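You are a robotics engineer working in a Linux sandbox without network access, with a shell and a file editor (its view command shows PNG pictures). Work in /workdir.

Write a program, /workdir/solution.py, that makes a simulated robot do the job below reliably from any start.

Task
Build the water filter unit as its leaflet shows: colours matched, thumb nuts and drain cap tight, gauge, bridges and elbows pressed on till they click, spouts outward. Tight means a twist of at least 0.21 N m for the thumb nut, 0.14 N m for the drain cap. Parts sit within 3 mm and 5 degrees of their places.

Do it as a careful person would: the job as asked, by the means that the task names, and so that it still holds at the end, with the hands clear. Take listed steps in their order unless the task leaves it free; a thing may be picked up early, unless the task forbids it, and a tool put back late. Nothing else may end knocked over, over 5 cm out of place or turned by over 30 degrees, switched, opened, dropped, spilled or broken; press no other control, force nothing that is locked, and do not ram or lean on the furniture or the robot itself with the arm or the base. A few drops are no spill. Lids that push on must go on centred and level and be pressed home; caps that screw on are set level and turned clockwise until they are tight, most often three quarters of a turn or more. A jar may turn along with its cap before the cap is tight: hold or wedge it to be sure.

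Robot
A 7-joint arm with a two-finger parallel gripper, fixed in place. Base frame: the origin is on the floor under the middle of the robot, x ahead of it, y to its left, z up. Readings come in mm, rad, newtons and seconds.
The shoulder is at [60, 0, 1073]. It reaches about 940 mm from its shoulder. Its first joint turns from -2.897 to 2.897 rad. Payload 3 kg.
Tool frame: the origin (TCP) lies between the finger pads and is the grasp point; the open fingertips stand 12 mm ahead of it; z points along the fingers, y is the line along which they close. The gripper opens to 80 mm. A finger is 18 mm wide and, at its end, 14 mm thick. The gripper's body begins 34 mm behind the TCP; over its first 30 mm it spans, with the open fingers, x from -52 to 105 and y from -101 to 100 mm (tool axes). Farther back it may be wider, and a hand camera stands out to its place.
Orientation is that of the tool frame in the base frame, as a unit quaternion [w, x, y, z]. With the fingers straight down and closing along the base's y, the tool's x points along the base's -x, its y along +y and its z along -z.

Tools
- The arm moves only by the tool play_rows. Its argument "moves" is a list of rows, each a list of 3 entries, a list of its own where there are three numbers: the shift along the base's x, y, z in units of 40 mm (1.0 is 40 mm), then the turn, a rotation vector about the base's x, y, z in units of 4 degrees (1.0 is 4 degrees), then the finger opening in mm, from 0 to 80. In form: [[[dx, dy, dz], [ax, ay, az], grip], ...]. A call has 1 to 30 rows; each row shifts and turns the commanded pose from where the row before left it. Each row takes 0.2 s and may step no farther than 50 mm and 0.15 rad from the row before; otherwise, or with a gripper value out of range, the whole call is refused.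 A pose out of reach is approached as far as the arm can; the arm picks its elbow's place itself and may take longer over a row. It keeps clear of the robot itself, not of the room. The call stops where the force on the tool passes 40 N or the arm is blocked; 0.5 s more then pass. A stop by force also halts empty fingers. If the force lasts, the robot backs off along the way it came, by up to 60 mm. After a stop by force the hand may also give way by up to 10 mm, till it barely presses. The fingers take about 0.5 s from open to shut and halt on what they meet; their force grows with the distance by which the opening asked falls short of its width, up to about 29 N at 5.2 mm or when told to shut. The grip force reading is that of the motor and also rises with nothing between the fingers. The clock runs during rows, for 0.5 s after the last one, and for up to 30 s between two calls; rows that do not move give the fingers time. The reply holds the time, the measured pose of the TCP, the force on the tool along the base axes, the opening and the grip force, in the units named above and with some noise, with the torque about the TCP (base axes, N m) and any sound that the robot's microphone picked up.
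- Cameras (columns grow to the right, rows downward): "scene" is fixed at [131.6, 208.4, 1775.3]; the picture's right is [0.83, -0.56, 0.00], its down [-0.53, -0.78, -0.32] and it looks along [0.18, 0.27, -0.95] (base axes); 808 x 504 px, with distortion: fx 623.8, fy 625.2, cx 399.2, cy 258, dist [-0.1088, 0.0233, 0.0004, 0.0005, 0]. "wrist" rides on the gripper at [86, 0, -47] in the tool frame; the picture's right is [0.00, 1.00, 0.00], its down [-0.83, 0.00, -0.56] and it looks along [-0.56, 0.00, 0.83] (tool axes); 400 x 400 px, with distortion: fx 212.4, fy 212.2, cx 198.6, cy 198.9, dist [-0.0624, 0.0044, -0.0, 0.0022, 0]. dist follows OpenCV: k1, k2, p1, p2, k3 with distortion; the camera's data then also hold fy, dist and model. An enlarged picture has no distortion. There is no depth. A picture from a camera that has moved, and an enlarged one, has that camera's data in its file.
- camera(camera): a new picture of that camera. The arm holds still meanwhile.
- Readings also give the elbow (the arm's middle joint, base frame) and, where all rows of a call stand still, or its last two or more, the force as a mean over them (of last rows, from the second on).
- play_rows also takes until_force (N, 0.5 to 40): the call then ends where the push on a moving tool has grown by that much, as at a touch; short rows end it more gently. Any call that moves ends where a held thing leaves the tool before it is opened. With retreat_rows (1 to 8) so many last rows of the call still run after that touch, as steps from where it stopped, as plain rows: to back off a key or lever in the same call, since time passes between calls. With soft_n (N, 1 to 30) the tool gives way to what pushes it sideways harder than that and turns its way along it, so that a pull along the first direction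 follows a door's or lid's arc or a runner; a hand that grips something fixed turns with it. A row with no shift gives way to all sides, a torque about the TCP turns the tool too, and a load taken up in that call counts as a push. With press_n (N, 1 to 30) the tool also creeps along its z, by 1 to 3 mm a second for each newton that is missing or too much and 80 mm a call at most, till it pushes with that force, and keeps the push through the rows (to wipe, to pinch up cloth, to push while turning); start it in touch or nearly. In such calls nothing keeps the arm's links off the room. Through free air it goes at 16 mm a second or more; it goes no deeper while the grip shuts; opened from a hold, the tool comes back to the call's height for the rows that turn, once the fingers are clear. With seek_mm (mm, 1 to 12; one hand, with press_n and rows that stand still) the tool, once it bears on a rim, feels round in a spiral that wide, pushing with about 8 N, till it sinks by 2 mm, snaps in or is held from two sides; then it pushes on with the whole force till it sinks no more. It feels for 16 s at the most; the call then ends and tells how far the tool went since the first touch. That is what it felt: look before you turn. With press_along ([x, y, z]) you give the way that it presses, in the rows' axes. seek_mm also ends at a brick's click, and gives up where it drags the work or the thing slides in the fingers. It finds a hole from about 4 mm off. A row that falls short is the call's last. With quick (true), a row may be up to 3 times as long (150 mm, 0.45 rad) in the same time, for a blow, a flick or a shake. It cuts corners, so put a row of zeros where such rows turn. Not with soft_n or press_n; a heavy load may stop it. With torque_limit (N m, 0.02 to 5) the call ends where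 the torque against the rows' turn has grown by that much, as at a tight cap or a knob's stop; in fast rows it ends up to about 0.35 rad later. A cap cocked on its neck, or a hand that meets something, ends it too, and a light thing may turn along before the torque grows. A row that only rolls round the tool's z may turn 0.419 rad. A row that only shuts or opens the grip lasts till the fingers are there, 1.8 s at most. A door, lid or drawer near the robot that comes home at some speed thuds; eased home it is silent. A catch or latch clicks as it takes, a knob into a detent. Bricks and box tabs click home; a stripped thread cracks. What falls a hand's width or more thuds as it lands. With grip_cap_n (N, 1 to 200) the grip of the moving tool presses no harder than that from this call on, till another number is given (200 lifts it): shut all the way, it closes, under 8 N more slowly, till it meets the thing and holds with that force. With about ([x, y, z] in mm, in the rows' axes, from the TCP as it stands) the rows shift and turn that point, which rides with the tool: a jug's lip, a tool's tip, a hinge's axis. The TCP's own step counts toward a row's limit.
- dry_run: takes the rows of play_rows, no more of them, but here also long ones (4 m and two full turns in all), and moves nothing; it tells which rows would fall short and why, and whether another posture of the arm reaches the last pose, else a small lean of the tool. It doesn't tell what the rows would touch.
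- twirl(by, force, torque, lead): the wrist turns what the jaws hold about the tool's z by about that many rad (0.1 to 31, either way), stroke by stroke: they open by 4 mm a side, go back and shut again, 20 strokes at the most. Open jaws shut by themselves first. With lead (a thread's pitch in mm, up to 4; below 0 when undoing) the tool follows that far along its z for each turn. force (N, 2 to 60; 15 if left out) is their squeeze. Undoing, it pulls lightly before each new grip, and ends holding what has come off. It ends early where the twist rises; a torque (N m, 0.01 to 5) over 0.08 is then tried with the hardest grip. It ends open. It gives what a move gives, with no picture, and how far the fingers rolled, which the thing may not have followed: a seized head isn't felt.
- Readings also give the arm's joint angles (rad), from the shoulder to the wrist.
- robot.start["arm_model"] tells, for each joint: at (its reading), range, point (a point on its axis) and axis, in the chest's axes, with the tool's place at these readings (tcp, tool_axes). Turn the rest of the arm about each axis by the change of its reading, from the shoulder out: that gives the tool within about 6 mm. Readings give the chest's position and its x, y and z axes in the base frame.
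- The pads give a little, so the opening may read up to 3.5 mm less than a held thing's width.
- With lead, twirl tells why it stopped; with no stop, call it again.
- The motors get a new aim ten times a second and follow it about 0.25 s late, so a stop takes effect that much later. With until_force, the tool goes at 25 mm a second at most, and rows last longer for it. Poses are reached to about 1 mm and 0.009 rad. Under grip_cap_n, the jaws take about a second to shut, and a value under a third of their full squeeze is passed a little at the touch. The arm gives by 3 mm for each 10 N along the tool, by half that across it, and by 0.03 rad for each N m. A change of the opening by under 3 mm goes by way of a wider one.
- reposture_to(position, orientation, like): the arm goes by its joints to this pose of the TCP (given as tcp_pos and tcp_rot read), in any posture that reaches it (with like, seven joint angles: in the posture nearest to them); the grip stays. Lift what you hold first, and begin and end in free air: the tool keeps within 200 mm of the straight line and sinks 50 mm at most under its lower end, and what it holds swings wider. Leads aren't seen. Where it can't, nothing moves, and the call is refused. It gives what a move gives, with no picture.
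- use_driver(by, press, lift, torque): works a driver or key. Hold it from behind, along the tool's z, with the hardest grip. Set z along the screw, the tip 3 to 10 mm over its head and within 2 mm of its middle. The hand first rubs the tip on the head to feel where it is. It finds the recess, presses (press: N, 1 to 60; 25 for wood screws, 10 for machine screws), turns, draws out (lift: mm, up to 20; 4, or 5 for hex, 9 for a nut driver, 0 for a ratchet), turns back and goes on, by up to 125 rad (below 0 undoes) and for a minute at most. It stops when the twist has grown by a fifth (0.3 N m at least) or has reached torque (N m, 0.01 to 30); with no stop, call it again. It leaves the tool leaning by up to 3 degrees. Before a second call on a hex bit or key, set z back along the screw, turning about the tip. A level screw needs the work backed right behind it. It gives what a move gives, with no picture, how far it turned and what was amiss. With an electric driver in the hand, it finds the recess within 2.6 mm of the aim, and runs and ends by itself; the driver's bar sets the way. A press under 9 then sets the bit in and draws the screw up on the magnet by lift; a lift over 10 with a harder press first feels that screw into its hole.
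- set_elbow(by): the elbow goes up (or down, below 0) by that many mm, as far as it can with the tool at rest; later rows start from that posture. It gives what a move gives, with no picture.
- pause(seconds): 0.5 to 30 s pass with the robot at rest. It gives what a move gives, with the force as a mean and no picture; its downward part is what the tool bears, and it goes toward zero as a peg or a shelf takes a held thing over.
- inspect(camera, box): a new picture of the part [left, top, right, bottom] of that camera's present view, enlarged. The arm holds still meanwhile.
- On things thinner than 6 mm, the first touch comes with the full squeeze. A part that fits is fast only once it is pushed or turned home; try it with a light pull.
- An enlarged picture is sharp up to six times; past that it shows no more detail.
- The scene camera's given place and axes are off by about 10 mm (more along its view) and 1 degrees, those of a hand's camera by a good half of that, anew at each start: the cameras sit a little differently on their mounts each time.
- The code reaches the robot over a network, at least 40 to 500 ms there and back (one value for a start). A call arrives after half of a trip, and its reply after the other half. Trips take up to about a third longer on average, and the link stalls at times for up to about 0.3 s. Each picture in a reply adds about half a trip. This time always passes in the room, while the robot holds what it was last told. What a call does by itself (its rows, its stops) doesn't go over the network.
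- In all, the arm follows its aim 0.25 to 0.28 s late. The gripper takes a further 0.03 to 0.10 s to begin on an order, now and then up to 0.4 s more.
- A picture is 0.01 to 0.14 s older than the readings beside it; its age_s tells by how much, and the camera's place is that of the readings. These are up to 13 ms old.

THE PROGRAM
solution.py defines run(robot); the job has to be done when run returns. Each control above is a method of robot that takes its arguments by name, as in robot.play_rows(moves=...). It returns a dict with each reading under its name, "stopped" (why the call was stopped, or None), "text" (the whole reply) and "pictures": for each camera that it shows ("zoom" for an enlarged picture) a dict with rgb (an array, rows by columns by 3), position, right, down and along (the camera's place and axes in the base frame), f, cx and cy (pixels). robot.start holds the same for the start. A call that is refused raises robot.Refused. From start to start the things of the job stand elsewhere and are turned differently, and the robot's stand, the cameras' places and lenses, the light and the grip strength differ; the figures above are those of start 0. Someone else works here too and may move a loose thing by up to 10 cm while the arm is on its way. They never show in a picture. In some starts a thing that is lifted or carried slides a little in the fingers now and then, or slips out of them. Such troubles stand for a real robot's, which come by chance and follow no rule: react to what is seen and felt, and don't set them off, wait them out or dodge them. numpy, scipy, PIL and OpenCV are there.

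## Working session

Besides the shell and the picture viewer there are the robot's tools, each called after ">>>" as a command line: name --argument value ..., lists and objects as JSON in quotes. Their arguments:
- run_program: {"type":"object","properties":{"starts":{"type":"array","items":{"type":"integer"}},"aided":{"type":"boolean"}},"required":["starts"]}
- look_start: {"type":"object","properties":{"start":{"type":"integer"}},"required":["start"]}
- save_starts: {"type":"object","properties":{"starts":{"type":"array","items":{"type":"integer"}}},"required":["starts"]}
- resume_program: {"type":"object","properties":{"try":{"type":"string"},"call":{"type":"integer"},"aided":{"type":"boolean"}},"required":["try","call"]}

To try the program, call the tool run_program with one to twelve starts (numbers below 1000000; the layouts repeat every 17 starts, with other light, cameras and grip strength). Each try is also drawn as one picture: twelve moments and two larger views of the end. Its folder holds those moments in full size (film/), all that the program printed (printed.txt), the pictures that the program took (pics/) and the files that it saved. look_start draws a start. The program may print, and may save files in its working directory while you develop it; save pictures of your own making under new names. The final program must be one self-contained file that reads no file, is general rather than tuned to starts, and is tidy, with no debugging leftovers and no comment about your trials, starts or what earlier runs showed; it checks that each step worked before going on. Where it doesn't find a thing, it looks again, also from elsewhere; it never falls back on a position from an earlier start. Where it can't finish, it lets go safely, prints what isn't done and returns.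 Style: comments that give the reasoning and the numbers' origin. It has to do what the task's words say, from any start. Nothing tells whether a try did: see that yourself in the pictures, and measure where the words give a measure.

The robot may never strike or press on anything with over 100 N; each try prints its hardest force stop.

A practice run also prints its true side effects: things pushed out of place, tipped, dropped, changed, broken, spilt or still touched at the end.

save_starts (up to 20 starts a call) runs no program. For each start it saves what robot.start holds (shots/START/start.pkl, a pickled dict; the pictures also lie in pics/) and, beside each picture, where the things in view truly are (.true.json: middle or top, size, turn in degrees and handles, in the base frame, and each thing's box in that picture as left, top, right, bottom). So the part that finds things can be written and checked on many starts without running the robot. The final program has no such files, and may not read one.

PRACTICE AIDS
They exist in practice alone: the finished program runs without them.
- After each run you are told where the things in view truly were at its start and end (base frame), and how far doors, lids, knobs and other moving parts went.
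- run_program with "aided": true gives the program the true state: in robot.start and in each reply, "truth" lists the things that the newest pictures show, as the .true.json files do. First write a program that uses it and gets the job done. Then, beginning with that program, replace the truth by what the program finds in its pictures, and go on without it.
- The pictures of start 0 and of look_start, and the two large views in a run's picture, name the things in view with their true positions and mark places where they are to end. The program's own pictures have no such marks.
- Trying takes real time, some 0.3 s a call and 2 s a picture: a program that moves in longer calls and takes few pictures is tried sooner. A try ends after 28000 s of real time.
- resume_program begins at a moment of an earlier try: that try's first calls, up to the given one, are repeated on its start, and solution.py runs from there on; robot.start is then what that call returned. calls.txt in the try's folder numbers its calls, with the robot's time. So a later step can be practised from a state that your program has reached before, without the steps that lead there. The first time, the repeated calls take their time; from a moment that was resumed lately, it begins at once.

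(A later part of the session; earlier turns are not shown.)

```bash
cd /workdir; ls; ls dev src old runs 2>/dev/null | head -150; wc -l src/*.py; cat dev/build.sh; cat dev/wrap.py
```

```text
__pycache__
dev
old
pics
runs
shots
solution.py
src
start0
dev:
a.txt
armview.py
b.txt
bias.py
build.sh
c2.py
cal0.py
cal1.py
cases.pkl
cl.py
cs.py
dg.py
dq.py
e1.py
e2.py
ed.py
ev.py
ev.sh
ex0.py
ex1.py
exp2.py
exp_common.py
fa.py
fb.py
fd.py
ff.py
fing.py
fix0.pkl
fix1.pkl
geo1.py
geo2.py
hd.py
hp.py
hv.py
ih.py
ik.py
lay.png
lay.py
lay0.pkl
lay1.pkl
lay10.pkl
lay11.pkl
lay12.pkl
lay13.pkl
lay14.pkl
lay15.pkl
lay16.pkl
lay2.pkl
lay3.pkl
lay4.pkl
lay5.pkl
lay6.pkl
lay7.pkl
lay8.pkl
lay9.pkl
lib.py
lt.py
m0.png
m1.png
m2.png
map.py
mk.sh
mont.py
ov.py
pl.py
pm.py
pts0.npy
pts1.npy
pts10.npy
pts11.npy
pts12.npy
pts13.npy
pts14.npy
pts15.npy
pts16.npy
pts2.npy
pts3.npy
pts4.npy
pts5.npy
pts6.npy
pts7.npy
pts8.npy
pts9.npy
pv.py
pv2.py
q1.py
q2.py
q3.py
rect.py
resume.pkl
rk.py
rs.py
rt.py
sh.py
sh2.py
sn.py
st.py
sv.py
t.png
t1.png
tile.py
tq.py
tr.py
tri.py
tri2.py
wh.py
why.py
wrap.py
x_elbow.py
x_stop.py

old:
src_v1
src_v2
src_v3
src_v4

runs:
002_start0
003_start0
004_start0
005_start0
006_start0
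007_start0
008_start0
009_start0
010_start0
011_start0
012_start0
013_start0
014_start0
015_start0
016_start2
016_start8
017_start0
017_start1
017_start2
017_start3
017_start4
017_start5
018_start10
018_start11
018_start12
018_start13
018_start14
018_start15
018_start16
018_start6
018_start7
    90 src/00_head.py
   295 src/10_vision.py
   232 src/20_arm.py
   153 src/30_parts.py
    26 src/32_steps.py
    63 src/40_room.py
   123 src/50_sight.py
   153 src/51_find.py
    90 src/52_relief.py
   181 src/60_plan.py
   428 src/62_grips.py
   230 src/70_scout.py
   334 src/72_hands.py
    97 src/80_job.py
  2495 total
#!/bin/bash
# build.sh [dev files...]: concatenates src/*.py (and the given dev files) into solution.py
cd /workdir; python3 - "$@" <<'PY'
import glob,sys
open('solution.py','w').write('\n\n\n'.join(open(f).read().strip('\n') for f in sorted(glob.glob('src/*.py'))+sys.argv[1:])+'\n')
PY
python3 -m py_compile solution.py && wc -l solution.py
# ======== development wrapper (never part of the final file)
import pickle as _pickle, traceback as _tb, time as _time, sys as _sys, os as _os, glob as _glob
np.set_printoptions(precision=2, suppress=True, linewidth=170)
DEV = {'cl': [], 'calls': [], 'fits': [], 'marks': []}
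_KN = {k.name: k for k in KINDS + [BASE]}
_print, _out = print, open('dev.txt', 'w')
def print(*a, **k):
    if a and re.match('Setback|Not done|Done|\ncpu|\nCRASH', str(a[0])):
        _print('[%d]' % _n(), *[str(x).strip() for x in a]); _print('\n**[%d]' % _n(), *a, file=_out, flush=True, end='')
    else: _print(*a, **k, file=_out, flush=True)
def _v(a, n=1): return '(' + ','.join('%.*f' % (n, x) for x in a) + ')'
def _n(): return len(DEV['calls']) - 1
class _Spy:
    def __init__(s, robot):
        s._r = robot; s.start = robot.start; s.Refused = robot.Refused
        s._log('start', {}, robot.start)
    def _log(s, name, kw, r):
        r = dict(r)
        if r.get('pictures'):
            r['pictures'] = {k: {**p, 'rgb': cv2.imencode('.png', np.ascontiguousarray(p['rgb']))[1]} for k, p in r['pictures'].items()}
        f = _sys._getframe(2); where = []
        while f and len(where) < 9:
            where.append(f.f_code.co_name); f = f.f_back
        DEV['calls'].append((name, kw, r, where))
    def __getattr__(s, name):
        def f(**kw):
            try: r = getattr(s._r, name)(**kw)
            except s.Refused as e:
                print('   REFUSED', name, str(e)[:200]); DEV['calls'].append((name, kw, {'refused': str(e)}, [])); raise
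            s._log(name, kw, r)
            notes = [l for l in r['text'].split('\n') if re.search('heard|leant|blocked|left the|slid', l) and 'as far along' not in l and l != 'heard: snap']
            if 'seek_mm' in kw: print(' SEEK', end='')
            if r.get('stopped') and not re.search('as much as was asked|amount asked|it sank and bears', r['stopped']): notes.append(r['stopped'])
            if notes: print(' !![%d %s]' % (_n(), name[:6]), *[n[:110] for n in dict.fromkeys(notes)], end='')
            return r
        return f
_fit0 = fit
def fit(views, solids, paints, pose_of, start, prior, *a, **k):
    x, share = _fit0(views, solids, paints, pose_of, start, prior, *a, **k)
    names = []; f = _sys._getframe(1)
    while f and len(names) < 4: names.append(f.f_code.co_name); f = f.f_back
    who = 'hold' if 'check_hold' in names else 'exam' if 'examined' in names else names[0]
    if len(views) <= 3 and 'find' not in names:
        hid = a[1] if len(a) > 1 else ()
        try: P, N, C = outline(views[0], placed(solids, pose_of(x)) + views[0].near(np.vstack([s.points for s in placed(solids, pose_of(x))]), list(hid) + views[0].hiders, 20), paints); uv = views[0].project(P)
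        except Exception: uv = np.zeros((0, 2))
        tag = {'refined': 'pin', 'check_base': 'base', 'verify': 'ver'}.get(who, who)
        if tag == 'hold': DEV['hold'].append((_n(), tag, x, share, uv))
        elif 'closest' in names: DEV['cl'].append((_n(), tag, x, share, uv))
        elif tag != 'exam':
            DEV['fits'].append((_n(), tag, x, share, uv))
            print(' %s%s%.2f' % (tag, _v(x if tag == 'ver' else list(x[:2]) + [a for a in x[-1:] / DEG if abs(a) > .25]), share), end='')
    return x, share
def _truth(thing, T):
    mid = thing.middle
    t = min(T, key=lambda t: np.linalg.norm(t['centre'] - mid) + 99 * (thing.kind.name.split()[-1] not in t['name']))
    return t, t['centre'] - mid
_T = lambda t: (t.kind.name, t.pose.p, t.pose.R)
_check_hold = Hand.check_hold
def _check_hold2(h):
    DEV['hold'] = []; before = h.held.pose; was = _T(h.held); _check_hold(h)
    DEV.setdefault('holds', []).append((_n(), was, [_T(t) for t in h.bench.things()], 'check_hold'))
    if DEV['hold']:
        r = max(DEV['hold'], key=lambda r: r[3] - .012 * abs(r[2][1])); DEV['fits'].append(r); x = r[2]
        print(' hold%s%.2f%s' % (_v([x[0], x[1]] + [a for a in x[2:] / DEG if a]), r[3], '*APPLIED' * bool(np.abs(before.p - h.held.pose.p).max() > .5)), end='')
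    else: print(' hold-skip', end='')
    T = DEV['calls'][-1][2].get('truth')
    if T:
        t, d = _truth(h.carried, T)
        if 40 > np.linalg.norm(d) and (np.linalg.norm(d) > 2.2 or abs(t['tilt'] - h.carried.pose.tilt / DEG) > 1.5): print(' TRUE%s t%s' % (_v(d), t['tilt']), end='')
Hand.check_hold = _check_hold2
_close_look = Scout.close_look
def _close_look2(s, thing):
    DEV['cl'] = []; found, share = _close_look(s, thing); DEV['fits'].append(max(DEV['cl'], key=lambda r: r[3]))
    print(' pin%s%.2f' % (_v(list((found.middle - thing.middle)[:2]) + [a for a in [rotvec(found.pose.R @ thing.pose.R.T)[2] / DEG] if abs(a) > .25]), share), end=''); return found, share
Scout.close_look = _close_look2
_examined = Scout.examined
def _examined2(s, rough):
    r = _examined(s, rough); Bi = s.bench.base.pose.inv(); T = DEV['calls'][-1][2].get('truth')
    print('\n  #%d exam %s%s t%.0f ->' % (_n(), rough.kind.name, _v(Bi(rough.middle), 0), rough.pose.tilt / DEG), *['%s t%.0f' % (_v(Bi(t.middle), 0), t.pose.tilt / DEG) for t in r], end='')
    if T:
        t, d = _truth((r + [rough])[0], T); print(' TRUE%s t%s' % (_v(d), t['tilt']), end='')
    return r
Scout.examined = _examined2
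_survey = Scout.survey
def _survey2(s, *a, **k):
    r = _survey(s, *a, **k); print('\n#%d survey' % _n(), a, 'missing', [k.name for k in KINDS if s.missing(k)], end=''); return r
Scout.survey = _survey2
def _state(job):
    b, e, p = job.bench, job.scout.eyes, job.planner
    T = lambda t: (t.kind.name, t.pose.p, t.pose.R)
    colours = job.__dict__.get('_colours')
    return dict(base=T(b.base), loose=[T(t) for t in b.loose], fitted=[T(t) for t in b.fitted], area=b.area,
                furniture=(b.furniture.frame.p, b.furniture.frame.R, b.furniture.tops),
                eyes=dict(fix=e.fix, offset=e.offset, gain=e.gain), mount=(e.mount.p, e.mount.R), lens=DEV['lens'], start=DEV['start'],
                steps=[[(s.kind.name, s.seat.p, s.seat.R, s.mouth, s.host.name) for s in g] for g in job.steps], time=job.arm.state['time_s'], call=_n(), q=job.arm.q)
def _restore(job, D):
    b, e = job.bench, job.scout.eyes
    T = lambda t: Thing(_KN[t[0]], Pose(t[1], t[2]))
    b.base, b.loose, b.fitted, b.area = T(D['base']), [T(t) for t in D['loose']], [T(t) for t in D['fitted']], D['area']
    b.furniture = Relief(Pose(*D['furniture'][:2]), D['furniture'][2])
    for sock, c in zip(SOCKETS, ('orange', 'black', 'teal', 'green')): sock.colour = c
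    e.__dict__.update(D['eyes']); e.mount = Pose(*D['mount'])
    job.steps = [[Step(_KN[k], Pose(p, R), m, _KN[h]) for k, p, R, m, h in g] for g in D['steps']]
_advance, _carry, _init = Job.advance, Job.carry_out, Job.__init__
def _advance2(job):
    DEV['marks'].append(_state(job)); _advance(job)
def _carry2(job, m):
    Bi = job.bench.base.pose.inv()
    print('\n#%d %s%s%s c%.1f L%d s%.1f%s' % (_n(), m.thing.kind.name + ' FALLEN' * (not m.thing.stands), _v(Bi(m.thing.pose.p)[:2], 0), '' if m.step else '>' + _v(Bi(m.goal.p)[:2], 0), m.cost, 180.5 - m.pick.tool.tilt / DEG, m.pick.q[2], ' SW' * bool(m.pick.sweep)), end='')
    if m.stroke: k = m.stroke; print(' RAKE %s%s>%s c%.1f L%d slant%d' % (k.thing.kind.name, _v(Bi(k.thing.pose.p)[:2], 0), _v(Bi(k.moved.p)[:2], 0), k.cost, 180.5 - k.start.tool.tilt / DEG, .5 + (k.start.tool @ k.grip.pose.inv()).tilt / DEG), end='')
    DEV['move'] = m; _carry(job, m)
def _init2(job, robot):
    found = None
    if robot.start['time_s'] > 0:
        files = _glob.glob('/workdir/dev/resume.pkl'); pass
        found = min(_pickle.load(open(files[0], 'rb')), key=lambda D: np.abs(D['q'] - robot.start['joint angles']).max())
        print('mark', found['call'], np.abs(found['q'] - robot.start['joint angles']).max())
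        robot.start = {**robot.start, 'pictures': {'wrist': found['lens']}, 'arm_model': found['start']['arm_model']}
    DEV['lens'] = robot.start['pictures']['wrist']; DEV['start'] = {k: v for k, v in robot.start.items() if k not in ('pictures', 'truth')}
    _init(job, robot); DEV['job'] = job
    if found: _restore(job, found); DEV['survey'] = found['eyes']
Job.advance, Job.carry_out, Job.__init__ = _advance2, _carry2, _init2
_tighten, _let_go = Fitter.tighten, Hand.let_go
def _let_go2(h):
    m = DEV['move']
    if m.step and 'fit' == _sys._getframe(1).f_code.co_name: print(' end%s' % _v(h.bench.base.pose.R.T @ (h.carried.pose.p - _sys._getframe(1).f_locals['seat'].p)), end='')
    return _let_go(h)
Hand.let_go = _let_go2
def _tighten2(f, *a):
    n = _n(); r = _tighten(f, *a)
    print(' T%s%s' % (_v([c[2]['torque'][2] * 100 for c in DEV['calls'][n:] if 'torque' in c[2]], 0), r), end=''); return r
Fitter.tighten = _tighten2
_run = run
def run(robot):
    t0 = _time.process_time()
    try: _run(_Spy(robot))
    except Exception: print('\nCRASH ' + ' < '.join('%s:%d' % (f.name, f.lineno) for f in _tb.extract_tb(_sys.exc_info()[2])[::-1][:6]), repr(_sys.exc_info()[1]))
    finally:
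        DEV.pop('move', 0); job = DEV.pop('job'); e = job.scout.eyes; DEV['survey'] = dict(fix=e.fix, offset=e.offset, gain=e.gain, base=(job.bench.base.pose.p, job.bench.base.pose.R))
        _pickle.dump(DEV['marks'], open('marks.pkl', 'wb'))
        _pickle.dump(DEV, open('log.pkl', 'wb')); import resource; print('\ncpu %.0f s, rss %d, calls %d, pictures %d' % (_time.process_time() - t0, resource.getrusage(0).ru_maxrss // 1024, len(DEV['calls']), sum(bool(c[2].get('pictures')) for c in DEV['calls'])))
```

```bash
cd /workdir; cat src/00_head.py src/10_vision.py src/20_arm.py
```

```text
"""Builds the water filter unit in the leaflet's order."""
import itertools
import re
from dataclasses import dataclass, replace
from functools import cached_property, lru_cache

import cv2
import numpy as np
from scipy import ndimage
from scipy.optimize import least_squares
from scipy.spatial import ConvexHull
from scipy.spatial.transform import Rotation

# Lengths are in mm, angles in rad and forces in N, unless a name says otherwise.
UP = np.array([0.0, 0.0, 1.0])
DEG = np.pi / 180


# ---------------------------------------------------------------- poses

def unit(v):
    return np.asarray(v, float) / np.linalg.norm(v)


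def wrap(angle, period=2 * np.pi):
    return (angle + period / 2) % period - period / 2


def heading(v):
    return np.arctan2(v[1], v[0])


def turn(rotvec):
    return Rotation.from_rotvec(rotvec).as_matrix()


def rotvec(matrix):
    return Rotation.from_matrix(matrix).as_rotvec()


def swing(a, b):
    """The least rotation vector that turns the direction a into b."""
    axis = np.cross(a, b)
    return axis / (np.linalg.norm(axis) + 1e-12) * np.arctan2(np.linalg.norm(axis), a @ b)


class Pose:
    """A rigid placement: pose(points) maps points, pose @ other chains placements."""

    def __init__(self, p=(0, 0, 0), R=None):
        self.p = np.array(p, float)
        self.R = np.eye(3) if R is None else np.array(R, float)

    @staticmethod
    def flat(x, y, z, yaw=0.0):
        return Pose((x, y, z), turn(yaw * UP))

    @staticmethod
    def about(point, spin):
        """The motion that turns things by this rotation vector about the point."""
        return Pose(point - turn(spin) @ point, turn(spin))

    def __call__(self, points):
        return np.asarray(points, float) @ self.R.T + self.p

    def __matmul__(self, other):
        return Pose(self(other.p), self.R @ other.R)

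    def inv(self):
        return Pose(-self.p @ self.R, self.R.T)

    def shifted(self, by):
        return Pose(self.p + by, self.R)

    def raised(self, by):
        return self.shifted(by * UP)

    def nudged(self, six):
        """Shifted and turned along and about its own axes."""
        return self @ Pose(six[:3], turn(six[3:6]))

    @property
    def yaw(self):
        return heading(self.R[:, 0])

    @property
    def tilt(self):
        return np.arccos(np.clip(self.R[2, 2], -1, 1).round(9))


# ---------------------------------------------------------------- pictures

class View:
    """A picture and the camera that took it; fix corrects the camera's given place."""

    def __init__(self, picture, fix=None):
        self.rgb = np.ascontiguousarray(picture["rgb"])
        axes = np.array([picture[k] for k in ("right", "down", "along")], float).T
        u, _, vt = np.linalg.svd(axes)
        self.given = Pose(picture["position"], u @ vt)
        self.pose = self.given if fix is None else self.given.nudged(fix)
        self.f = np.array([picture["f"], picture.get("fy", picture["f"])], float)
        # The camera's data count from the first pixel's corner, arrays from its middle.
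        self.c = np.array([picture["cx"], picture["cy"]]) - 0.5
        self.dist = np.array(picture.get("dist", np.zeros(5)), float)
        self.size = np.array(self.rgb.shape[1::-1])
        self.smooth = cv2.GaussianBlur(self.rgb.astype(np.float32), (0, 0), 0.8)
        self.gain = np.ones(3, np.float32)
        self.hiders, self.tool, self.maps = [], None, {}

    def balance(self, gain=None):
        """Sets the colour balance, if none is given from the pale grey of bench and paper."""
        pixels = self.smooth[::4, ::4].reshape(-1, 3)
        value = pixels.max(1)
        pale = pixels[(np.ptp(pixels, axis=1) < 0.25 * value) & (value > 0.75 * np.median(value))]
        pale = np.median(pale if len(pale) > 50 else pixels, axis=0) + 1
        self.gain = pale.mean() / pale if gain is None else gain
        self.grey, self.maps = pale.mean(), {}

    def paint(self, colour):
        """How much each pixel looks like this paint."""
        if colour not in self.maps:
            # The light is uneven, so black and white are told from what lies within 10 degrees.
            small = cv2.medianBlur(self.rgb.max(2)[::4, ::4], 2 * int(min(self.f[0] / 24, 50)) + 1)
            around = cv2.resize(small, self.rgb.shape[1::-1]).astype(np.float32) + 1
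            self.maps[colour] = likeness(self.smooth * self.gain, colour, around)
        return self.maps[colour]

    def distort(self, xy):
        k1, k2, p1, p2, k3 = self.dist
        x, y = xy[..., 0], xy[..., 1]
        # The lens polynomial holds only inside the picture, so it is frozen beyond.
        r2 = np.minimum(x * x + y * y, 2.5)
        k = 1 + r2 * (k1 + r2 * (k2 + r2 * k3))
        return np.stack([x * k + 2 * p1 * x * y + p2 * (r2 + 2 * x * x),
                         y * k + p1 * (r2 + 2 * y * y) + 2 * p2 * x * y], -1)

    def project(self, points, pose=None):
        pose = pose or self.pose
        q = (np.asarray(points, float) - pose.p) @ pose.R
        xy = q[..., :2] / np.maximum(q[..., 2:], 1.0)
        return (self.distort(xy) if self.dist.any() else xy) * self.f + self.c

    def rays(self, uv):
        want = (np.asarray(uv, float) - self.c) / self.f
        xy = want.copy()
        for _ in range(8 if self.dist.any() else 0):
            xy += want - self.distort(xy)
        return np.concatenate([xy, np.ones_like(xy[..., :1])], -1) @ self.pose.R.T

    def on_level(self, uv, z):
        """Where the rays of these pixels meet the level z."""
        d = self.rays(uv)
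        return self.pose.p + d * (z - self.pose.p[2]) / np.minimum(d[..., 2:], -1e-3)

    def inside(self, uv, margin=0):
        return np.all((uv >= margin) & (uv <= self.size - 1 - margin), axis=-1)

    def px_per_mm(self, point):
        return self.f[0] / max((point - self.pose.p) @ self.pose.R[:, 2], 20.0)

    def near(self, points, solids, margin):
        """Those of the solids that show within about margin mm of the points."""
        uv, margin = self.project(points), margin * self.px_per_mm(points.mean(0))
        low, high = uv.min(0) - margin, uv.max(0) + margin
        return [solid for solid in solids for uv in [self.project(solid.points)]
                if np.all((uv.max(0) > low) & (uv.min(0) < high))]

    def cover(self, solids):
        """The mask of the pixels that these solids fill."""
        mask = np.zeros(self.rgb.shape[:2], np.uint8)
        for solid in solids:
            self.fill(mask, solid, 1)
        return mask

    def fill(self, mask, solid, value):
        corners = cv2.convexHull(self.project(solid.points).clip(-3e3, 3e3).astype(np.float32))
        cv2.fillConvexPoly(mask, np.round(corners * 16).astype(np.int32), value, shift=4)

    def sample(self, uv):
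        """White-balanced colours at the pixels uv (rows by columns by 2)."""
        uv = np.asarray(uv, np.float32)
        return self.gain * cv2.remap(self.smooth, uv[..., 0], uv[..., 1], cv2.INTER_LINEAR,
                                     borderMode=cv2.BORDER_REPLICATE)


def ramp(x, zero, one):
    return np.clip((x - zero) / (one - zero), 0, 1)


# Middle and half width of each paint's hue (degrees), and the least saturation.
HUES = {"red": (4, 14, 0.33), "orange": (26, 13, 0.45), "brass": (40, 14, 0.45),
        "yellow": (46, 13, 0.45), "green": (100, 30, 0.35), "teal": (180, 22, 0.4),
        "blue": (220, 20, 0.45)}
PAINTS = {"black", "white", *HUES}


def likeness(rgb, colour, around=128.0):
    """From 0 to 1, how much pixels look like a paint, given the brightness around them."""
    hsv = cv2.cvtColor(np.asarray(rgb, np.float32) / 255, cv2.COLOR_RGB2HSV)
    hue, sat, value = hsv[..., 0], hsv[..., 1], hsv[..., 2] * 255
    if colour == "black":
        return ramp(value / around, 0.66, 0.48) * ramp(sat, 0.5, 0.35)
    if colour == "white":
        return ramp(value / around, 1.06, 1.2) * ramp(sat, 0.25, 0.15)
    middle, half, least = HUES[colour]
    like = (ramp(np.abs(wrap(hue - middle, 360)), half + 4, half - 2)
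            * ramp(sat, least - 0.12, least + 0.08) * ramp(value, 12, 28))
    # Where brass mirrors the lamp, it outshines the camera's range and loses its colour.
    glare = colour == "brass" and ramp(value, 205, 240) * ramp(sat, 0.06, 0.14) * (np.abs(hue - 60) < 25)
    return np.maximum(like, glare)


# ---------------------------------------------------------------- shapes

class Solid:
    """A convex piece of a thing, given by its corners. Nothing is expected of edges at colour None."""

    def __init__(self, points, colour):
        self.points = np.asarray(points, float)
        self.colour, self.only_hides = colour, colour is None
        self.faces = np.unique(ConvexHull(self.points).equations.round(6), axis=0)

    def placed(self, pose, hide=False):
        other = object.__new__(Solid)
        other.points, other.colour, other.only_hides = pose(self.points), self.colour, hide or self.only_hides
        normals = self.faces[:, :3] @ pose.R.T
        other.faces = np.column_stack([normals, self.faces[:, 3] - normals @ pose.p])
        return other

    def depth(self, eye, rays):
        """How far each ray runs till it enters this solid; inf where it misses."""
        slope = rays @ self.faces[:, :3].T
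        with np.errstate(divide="ignore", invalid="ignore"):
            t = -(self.faces[:, :3] @ eye + self.faces[:, 3]) / slope
        enter = np.where(slope < 0, t, 0).max(axis=1)
        leave = np.where(slope > 0, t, np.inf).min(axis=1)
        return np.where(enter < leave, enter, np.inf)


def lathe(profile, colour, at=(0, 0, 0), along_x=False):
    """A turned solid from (height, radius) pairs, upright or lying along x."""
    a = np.arange(40) * 2 * np.pi / 40
    points = np.vstack([np.column_stack([r * np.cos(a), r * np.sin(a), np.full(40, h)])
                        for h, r in profile])
    return Solid((points[:, [2, 0, 1]] if along_x else points) + at, colour)


def block(xs, ys, zs, colour):
    return Solid(list(itertools.product(xs, ys, zs)), colour)


def placed(solids, pose, hide=False):
    return [s.placed(pose, hide) for s in solids]


def front_solid(view, solids, uv):
    """The index of the solid seen at each pixel; len(solids) where there is none."""
    rays = view.rays(uv)
    depths = [s.depth(view.pose.p, rays) for s in solids] + [np.full(len(uv), 1e9)]
    return np.argmin(depths, axis=0)


def outline(view, solids, paints, spacing=5.0):
    """Visible points on the borders of the painted areas.

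    Gives the points in space, the normals in the picture (out of the paint) and the paints.
    """
    points, normals, owner = [], [], []
    for i, solid in enumerate(solids):
        if solid.only_hides:
            continue
        uv = view.project(solid.points)
        ring = cv2.convexHull(uv.astype(np.float32), returnPoints=False).ravel()
        ring = np.append(ring, ring[0])
        sides = np.diff(uv[ring], axis=0)
        lengths = np.linalg.norm(sides, axis=1) + 1e-9
        run = np.append(0, np.cumsum(lengths))
        at = np.linspace(0, run[-1], int(np.clip(run[-1] / spacing, 24, 220)), endpoint=False)
        at += at[1] / 2
        k = np.searchsorted(run, at) - 1
        share = ((at - run[k]) / lengths[k])[:, None]
        points.append(solid.points[ring[k]] * (1 - share) + solid.points[ring[k + 1]] * share)
        normal = sides[k][:, ::-1] * [1, -1] / lengths[k][:, None]
        normals.append(normal * np.sign(np.sum(normal * (uv[ring[k]] - uv.mean(0)), 1))[:, None])
        owner.append(np.full(len(k), i))
    points, normals, owner = np.vstack(points), np.vstack(normals), np.concatenate(owner)
    uv = view.project(points)
    colours = np.array([s.colour or "hidden" for s in solids] + ["beyond"])
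    inner, outer = (front_solid(view, solids, uv + px * normals) for px in (-0.7, 1.5))
    within, without = colours[inner], colours[outer]
    # Where two paints meet, the one named first tells the edge.
    ranks = np.array([len(paints) if s.only_hides else (*paints, s.colour).index(s.colour) for s in solids]
                     + [len(paints)])
    painted = ranks[inner] <= ranks[outer]
    keep = ((inner == owner) & (within != without) & (without != "hidden")
            & (np.minimum(ranks[inner], ranks[outer]) < len(paints)) & view.inside(uv, 4))
    normals = np.where(painted[:, None], normals, -normals)
    return points[keep], normals[keep], np.where(painted, within, without)[keep]


def find_edges(view, uv, normals, paints, reach):
    """Searches along each normal for the paint's end: the offsets (px) and which were found."""
    side = 3
    steps = np.arange(-reach - side, reach + side + 1)
    where = uv[:, None] + normals[:, None] * steps[:, None]
    rgb = view.sample(where)
    k = np.arange(side, len(steps) - side)
    total = np.cumsum(np.pad(rgb, ((0, 0), (1, 0), (0, 0))), axis=1) / side
    inner, outer = total[:, k] - total[:, k - side], total[:, k + side + 1] - total[:, k + 1]
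    # Grey parts have no colour to go by, only a step in it.
    step = np.linalg.norm(inner - outer, axis=2) / (np.linalg.norm(inner + outer, axis=2) + 30)
    drop = step / (step + 0.06)
    for paint in set(paints) & PAINTS:
        a, b = inner[paints == paint], outer[paints == paint]
        if paint in HUES:
            drop[paints == paint] = likeness(a, paint) - likeness(b, paint)
        else:
            drop[paints == paint] *= ((a.max(2) > b.max(2)) == (paint == "white")) * (np.ptp(a, axis=2) < 50)
    drop *= view.inside(where[:, k], 2)
    best = np.argmax(drop * (1 - 0.4 * np.abs(steps[k]) / (reach + 1)), axis=1)
    rows = np.arange(len(uv))
    # The steepest change of colour nearby is the edge itself, whatever the thresholds.
    slope = np.linalg.norm(ndimage.gaussian_filter1d(rgb, 0.8, axis=1, order=1), axis=2)
    near = k[best][:, None] + np.arange(-2, 3)
    peak = near[rows, np.argmax(slope[rows[:, None], near], axis=1)]
    a, b, c = slope[rows, peak - 1], slope[rows, peak], slope[rows, peak + 1]
    fine = np.clip(0.5 * (c - a) / np.maximum(2 * b - a - c, 1e-6), -0.7, 0.7)
    return steps[peak] + fine, drop[rows, best] > 0.4


def fit(views, solids, paints, pose_of, start, prior, reaches=(5, 2.5, 1.2, 0.8), hiders=(),
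        camera_of=None):
    """Moves a thing until its outline lies on the pictures' edges.

    pose_of(x) places the thing, prior holds the spread of each number in x about start,
    and reaches are the search widths in mm. With camera_of(view, x) the cameras move too.
    Gives x and the share of the outline that lies on an edge; that tends to a half where
    little of the outline is in sight.
    """
    start, prior = np.array(start, float), np.array(prior, float)
    x, share, loose = start.copy(), 0.0, np.flatnonzero(prior)
    corners = np.vstack([s.points for s in placed(solids, pose_of(x))])
    screens = [view.near(corners, list(hiders) + view.hiders, 20) for view in views]
    for reach in reaches:
        pose, marks, total = pose_of(x), [], 0
        scene = placed(solids, pose)
        for view, screen in zip(views, screens):
            if camera_of:
                view.pose = camera_of(view, x)
            points, normals, colours = outline(view, scene + screen, paints)
            if len(points) < 6:
                continue
            scale = view.px_per_mm(points.mean(0))
            uv = view.project(points)
            offsets, found = find_edges(view, uv, normals, colours, int(max(reach * scale, 3)))
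            total += len(points)
            marks.append((view, pose.inv()(points[found]), normals[found],
                          (uv + normals * offsets[:, None])[found], max(1.0, 0.25 * scale)))
        if sum(len(m[1]) for m in marks) < 10:
            return x, 10 / (total + 20)

        def misses(x):
            """Distances from outline to edge, in units of a pixel or 0.25 mm, the larger."""
            pose = pose_of(x)
            return np.concatenate([
                np.sum((view.project(pose(points), camera_of and camera_of(view, x)) - edge)
                       * normals, axis=1) / grain for view, points, normals, edge, grain in marks])

        for width in (4 * reach + 1, 2 * reach + 1, reach + 0.5):
            miss = misses(x)
            slopes = np.column_stack([(misses(x + d) - miss) / d.sum()
                                      for d in np.diag(np.minimum(prior, 1) * 1e-3)[loose]])
            # Cauchy weights drop stray edges; neighbouring points are far from independent.
            weight = 0.3 / (1 + (miss / width) ** 2) ** 2
            stiffness = np.diag(1 / np.square(prior[loose]))
            x[loose] -= np.linalg.solve(slopes.T * weight @ slopes + stiffness,
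                                        slopes.T @ (weight * miss) + stiffness @ (x - start)[loose])
        share = (np.sum(np.abs(misses(x)) < 2) + 10) / (total + 20)
    if camera_of:
        for view in views:
            view.pose = camera_of(view, x)
    return x, share


# ---------------------------------------------------------------- the arm's build

class Chain:
    """The arm's kinematics, from the model that the robot gives."""

    def __init__(self, start):
        model = start["arm_model"]
        chest = Pose(start["chest position"], np.array(start["chest axes"]).T)
        self.zero = np.array(model["at"])
        self.low, self.high = np.array(model["range"]).T
        self.middle = (self.low + self.high) / 2
        self.points = chest(model["point"])
        self.axes = np.array([unit(a) for a in model["axis"]]) @ chest.R.T
        self.tool = chest @ Pose(model["tcp"], turn(rotvec(np.array(model["tool_axes"]).T)))
        # Each joint's twist, as a 4 by 4 matrix.
        self.twists = np.zeros((7, 4, 4))
        self.twists[:, :3, :3] = np.cross(np.eye(3), self.axes[:, None])
        self.twists[:, :3, 3] = np.cross(self.points, self.axes)
        self.shoulder, self.centre = self.points[0], self.tool.inv()(self.points[5])

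    def forward(self, q):
        """For joint angles (n by 7): the joints' points and axes, the tool's place and axes."""
        angles = (q - self.zero).T[..., None, None]
        K = self.twists[:, None]
        links = np.eye(4) + np.sin(angles) * K + (1 - np.cos(angles)) * (K @ K)
        links = np.array(list(itertools.accumulate(links, np.matmul)))
        R, t = links[..., :3, :3], links[..., :3, 3]
        points, axes = ((R @ v[:, None, :, None])[..., 0].swapaxes(0, 1) for v in (self.points, self.axes))
        return points + t.swapaxes(0, 1), axes, R[-1] @ self.tool.p + t[-1], R[-1] @ self.tool.R

    def poses(self, q):
        return list(map(Pose, *self.forward(q)[2:]))

    def within_reach(self, p, R):
        """The wrist's centre lies on a circle round the tool's z; can the arm stretch to it?"""
        shoulder = np.einsum("ni,nij->nj", self.shoulder - p, R)
        upper, fore = np.linalg.norm(np.diff(self.points[[0, 3, 5]], axis=0), axis=1)
        across = np.hypot(*shoulder.T[:2]) - np.hypot(*self.centre[:2])
        return np.hypot(across, shoulder[:, 2] - self.centre[2]) < upper + fore

    def seeds(self, p, R, swivel):
        """Postures with the elbow up and, for a swivel of 0, over the arm's own plane."""
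        q = np.tile([0, 0.5, swivel, 1.6, 0, 0.8, 0], (len(p), 1))
        bearing = np.arctan2(*(p - self.shoulder).T[1::-1])
        q[:, 0] = bearing - 0.4 * swivel
        q[:, 6] = self.middle[6] + wrap(bearing - np.arctan2(-R[:, 0, 1], R[:, 1, 1]) - self.middle[6])
        return q

    def solve(self, p, R, seeds, drift=False):
        """Joint angles for each place and axes of the tool, and whether they reach it.

        The third joint stays at its seed, which sets the elbow's swivel, unless it is to drift
        as it does when the arm plays rows: then all joints move as little as they can.
        """
        q = np.array(np.broadcast_to(seeds, (len(p), 7)), float)
        # The arm is straight at 0.47 rad of the elbow; the wrist keeps a reserve for drift.
        low, high = self.low + [.1, .1, 0, .45, .1, .1, .15], self.high - [.1, .1, 0, .05, .1, .1, .15]
        for _ in range(16):
            points, axes, tcp, tool = self.forward(q)
            spin = R @ tool.transpose(0, 2, 1)
            miss = np.hstack([(p - tcp) / 200, (spin - spin.transpose(0, 2, 1))[:, [2, 0, 1], [1, 2, 0]] / 2])
            if np.abs(miss).max() < 1e-3:
                break
            slopes = np.concatenate([np.cross(axes, tcp[:, None] - points) / 200, axes], 2)
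            slopes[:, 2] *= drift
            normal = slopes.transpose(0, 2, 1) @ slopes + 1e-3 * np.eye(6)
            step = (slopes @ np.linalg.solve(normal, miss[..., None]))[..., 0]
            step *= 0.4 / np.maximum(np.abs(step).max(1, keepdims=True), 0.4)
            q = np.clip(q + step, low, high)
        return q, (np.abs(miss).max(1) < 3e-3) & (np.trace(spin, axis1=1, axis2=2) > 2)

    def rolls(self, q):
        """The last joint's usable range; as the hand rises, it takes over up to half of the fifth one's turn."""
        return (self.low[6] + 0.25 - 0.5 * np.minimum(q[..., 4], 0),
                self.high[6] - 0.25 - 0.5 * np.maximum(q[..., 4], 0))

    def forearm(self, q):
        """Balls that cover the wrist and the forearm in each posture."""
        points, axes, tcp, R = self.forward(q)
        wrist = np.stack([axes[:, 4], axes[:, 5], np.cross(axes[:, 4], axes[:, 5])], 2)
        # The wrist's housing runs on from its centre to the tool's axis.
        housing = np.append((points[:, 5] + tcp + R[..., 2] * self.centre[2]) / 2, np.full((len(q), 1), 48), 1)
        return np.concatenate([in_frames(FOREARM_BALLS, points[:, 5], wrist), housing[:, None]], 1)


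def grid(*values):
    return np.array(list(itertools.product(*map(np.atleast_1d, values))), float)


def stacked(poses):
    return np.array([pose.p for pose in poses]), np.array([pose.R for pose in poses])


def in_frames(balls, origins, axes):
    centres = balls[:, :3] @ axes.transpose(0, 2, 1) + origins[:, None]
    return np.concatenate([centres, np.broadcast_to(balls[:, 3:], (*centres.shape[:2], 1))], 2)


# The robot's shape as balls (x, y, z, radius): the gripper's given sizes, the rest as the cameras show it.
FINGERTIP = 12.3
FINGER_BALLS = np.vstack([grid([-5, 5], [4, 10], [8.3, 1, -5], 4)]
                         + [grid([-5, 5], 9 + 0.64 * back, -back, 5) for back in (5, 12, 19, 26, 33)])
HAND_BALLS = np.vstack([
    grid([-21, -7, 7, 21], np.linspace(-92, 92, 15), -44, 10.5),  # the palm
    grid(0, np.linspace(-72, 72, 5), [-68, -98], 32),             # the body
    grid(-41, [-11, 11], [-51, -68, -85], 13),                    # the box at its back
    grid([79, 94], [-10, 10], [-51, -66], 13), [(52, 0, -80, 22)],  # the camera on its stalk
    grid(-48, [-48, 48], -115, 22), grid(0, 0, [-140, -190, -245], 47)])  # the last link
# From the wrist's centre: along the forearm, along the wrist's axis, across both.
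FOREARM_BALLS = np.vstack([
    [(25 * np.cos(a), -30, 25 * np.sin(a), 25) for a in np.arange(8) * np.pi / 4],  # the wrist's free end
    [(0, -8, 0, 49), (0, 20, 0, 49), (0, 50, 0, 52), (0, 80, 0, 52), (-50, 78, 0, 50), (-100, 72, 0, 48),
     (-150, 55, 0, 48), (-200, 20, 0, 58), (-250, 0, 0, 60), (-310, 0, 0, 62), (-384, 0, 0, 65)]])


def finger_balls(opening):
    finger = FINGER_BALLS + [0, opening / 2, 0, 0]
    return np.vstack([finger, finger * [1, -1, 1, 1]])


def finger_solids(opening):
    """What the gripper hides from its own camera, in the tool's frame."""
    solids = [block((-29, 29), (-102, 102), (-126, -36), None)]
    for side in (-1, 1):
        for half, corners in ((8, [(0, 12.3), (13.5, 12.3), (0, -8.5), (14, -8.5)]),
                              (10, [(7, -5), (15, -1), (20, -37), (38, -37)])):
            solids.append(Solid([(x, side * (opening / 2 + y), z)
                                 for x in (-half, half) for y, z in corners], None))
    return solids


def hand_axes(yaw, lean=0.0):
    """The fingers point down and, with lean, toward yaw; the camera is on the far side of that."""
    return turn(yaw * UP) @ turn([0, -lean, 0]) @ np.diag([-1.0, 1, -1])


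# ---------------------------------------------------------------- moving

class Setback(Exception):
    """A try went wrong in a way that a fresh look and another try may mend."""


class Arm:
    """Moves the tool and keeps the newest readings."""

    def __init__(self, robot):
        self.robot, self.state = robot, robot.start
        self.chain = Chain(robot.start)
        self.grip = float(np.clip(robot.start["width"], 0, 80))
        self.clicks, self.at_rest = 0, False

    @property
    def pose(self):
        w, x, y, z = self.state["tcp_rot"]
        return Pose(self.state["tcp_pos"], Rotation.from_quat([x, y, z, w]).as_matrix())

    @property
    def q(self):
        return np.array(self.state["joint angles"], float)

    @property
    def width(self):
        return self.state["width"]

    def call(self, name, **arguments):
        """Runs a control; tells whether it ran to its end."""
        try:
            self.state = getattr(self.robot, name)(**arguments)
        except self.robot.Refused as refusal:
            raise Setback(f"a move was refused: {refusal}") from None
        heard = "".join(re.findall(r"heard:.*", self.state["text"]))
        self.clicks += bool(re.search("snap|click", heard))
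        self.at_rest = name == "pause"
        return not self.state["stopped"]

    def rest(self):
        """The arm still creeps by some tenths of a mm when a move returns."""
        if not self.at_rest:
            self.call("pause", seconds=0.5)

    def play(self, steps, **how):
        """Plays (shift, turn) steps as rows, whose units are 40 mm and 4 degrees."""
        rows = [[(np.asarray(shift) / 40).tolist(), (np.asarray(spin) / (4 * DEG)).tolist(),
                 self.grip] for shift, spin in steps]
        return all(self.call("play_rows", moves=rows[i:i + 30], **how)
                   for i in range(0, len(rows), 30))

    def follow(self, poses, step=40.0, **how):
        """Goes through these poses on straight lines, in rows of at most step mm and 0.14 rad."""
        steps = []
        for a, b in zip([self.pose] + poses, poses):
            shift, spin = b.p - a.p, rotvec(b.R @ a.R.T)
            n = int(max(np.linalg.norm(shift) / step, np.linalg.norm(spin) / 0.14)) + 1
            steps += [(shift / n, spin / n)] * n
        return self.play(steps, **how)

    def rise(self, by, step=30.0, **how):
        return self.follow([self.pose.raised(by)], step, **how)

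    def stand(self, rows, **how):
        return self.play([(np.zeros(3), np.zeros(3))] * rows, **how)

    def fingers(self, opening):
        before, self.grip = self.grip, float(np.clip(opening, 0, 80))
        if self.grip != before:
            self.stand(1)

    def go(self, pose, q):
        """Goes to the pose on a straight line in the joints, into the posture nearest to q."""
        x, y, z, w = Rotation.from_matrix(pose.R).as_quat()
        try:
            return self.call("reposture_to", position=pose.p.tolist(), orientation=[w, x, y, z], like=q.tolist())
        except Setback:
            # Where the robot refuses that, rows take the tool along the same way.
            return self.follow([*self.chain.poses(np.linspace(self.q, q, 9)[1:-1]), pose])

    def settle(self, goal, within, points=((0, 0, 0),)):
        """Brings these points of the tool's frame to within so many mm of where the goal has them.

        Rows end up to some mm off; moves by the joints end within a mm, differently each time.
        """
        aim = goal
        for _ in range(5):
            if not self.go(aim, self.q):
                return False
            if within < 1:
                self.rest()
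            miss = np.linalg.norm((self.pose(points) - goal(points)) * [1, 1, 0.4], axis=1).max()
            if miss < within or miss > 4 + within:
                break
            aim = Pose(aim.p + 0.4 * (goal.p - self.pose.p), turn(0.4 * rotvec(goal.R @ self.pose.R.T)) @ aim.R)
        return miss < 2 + within
```

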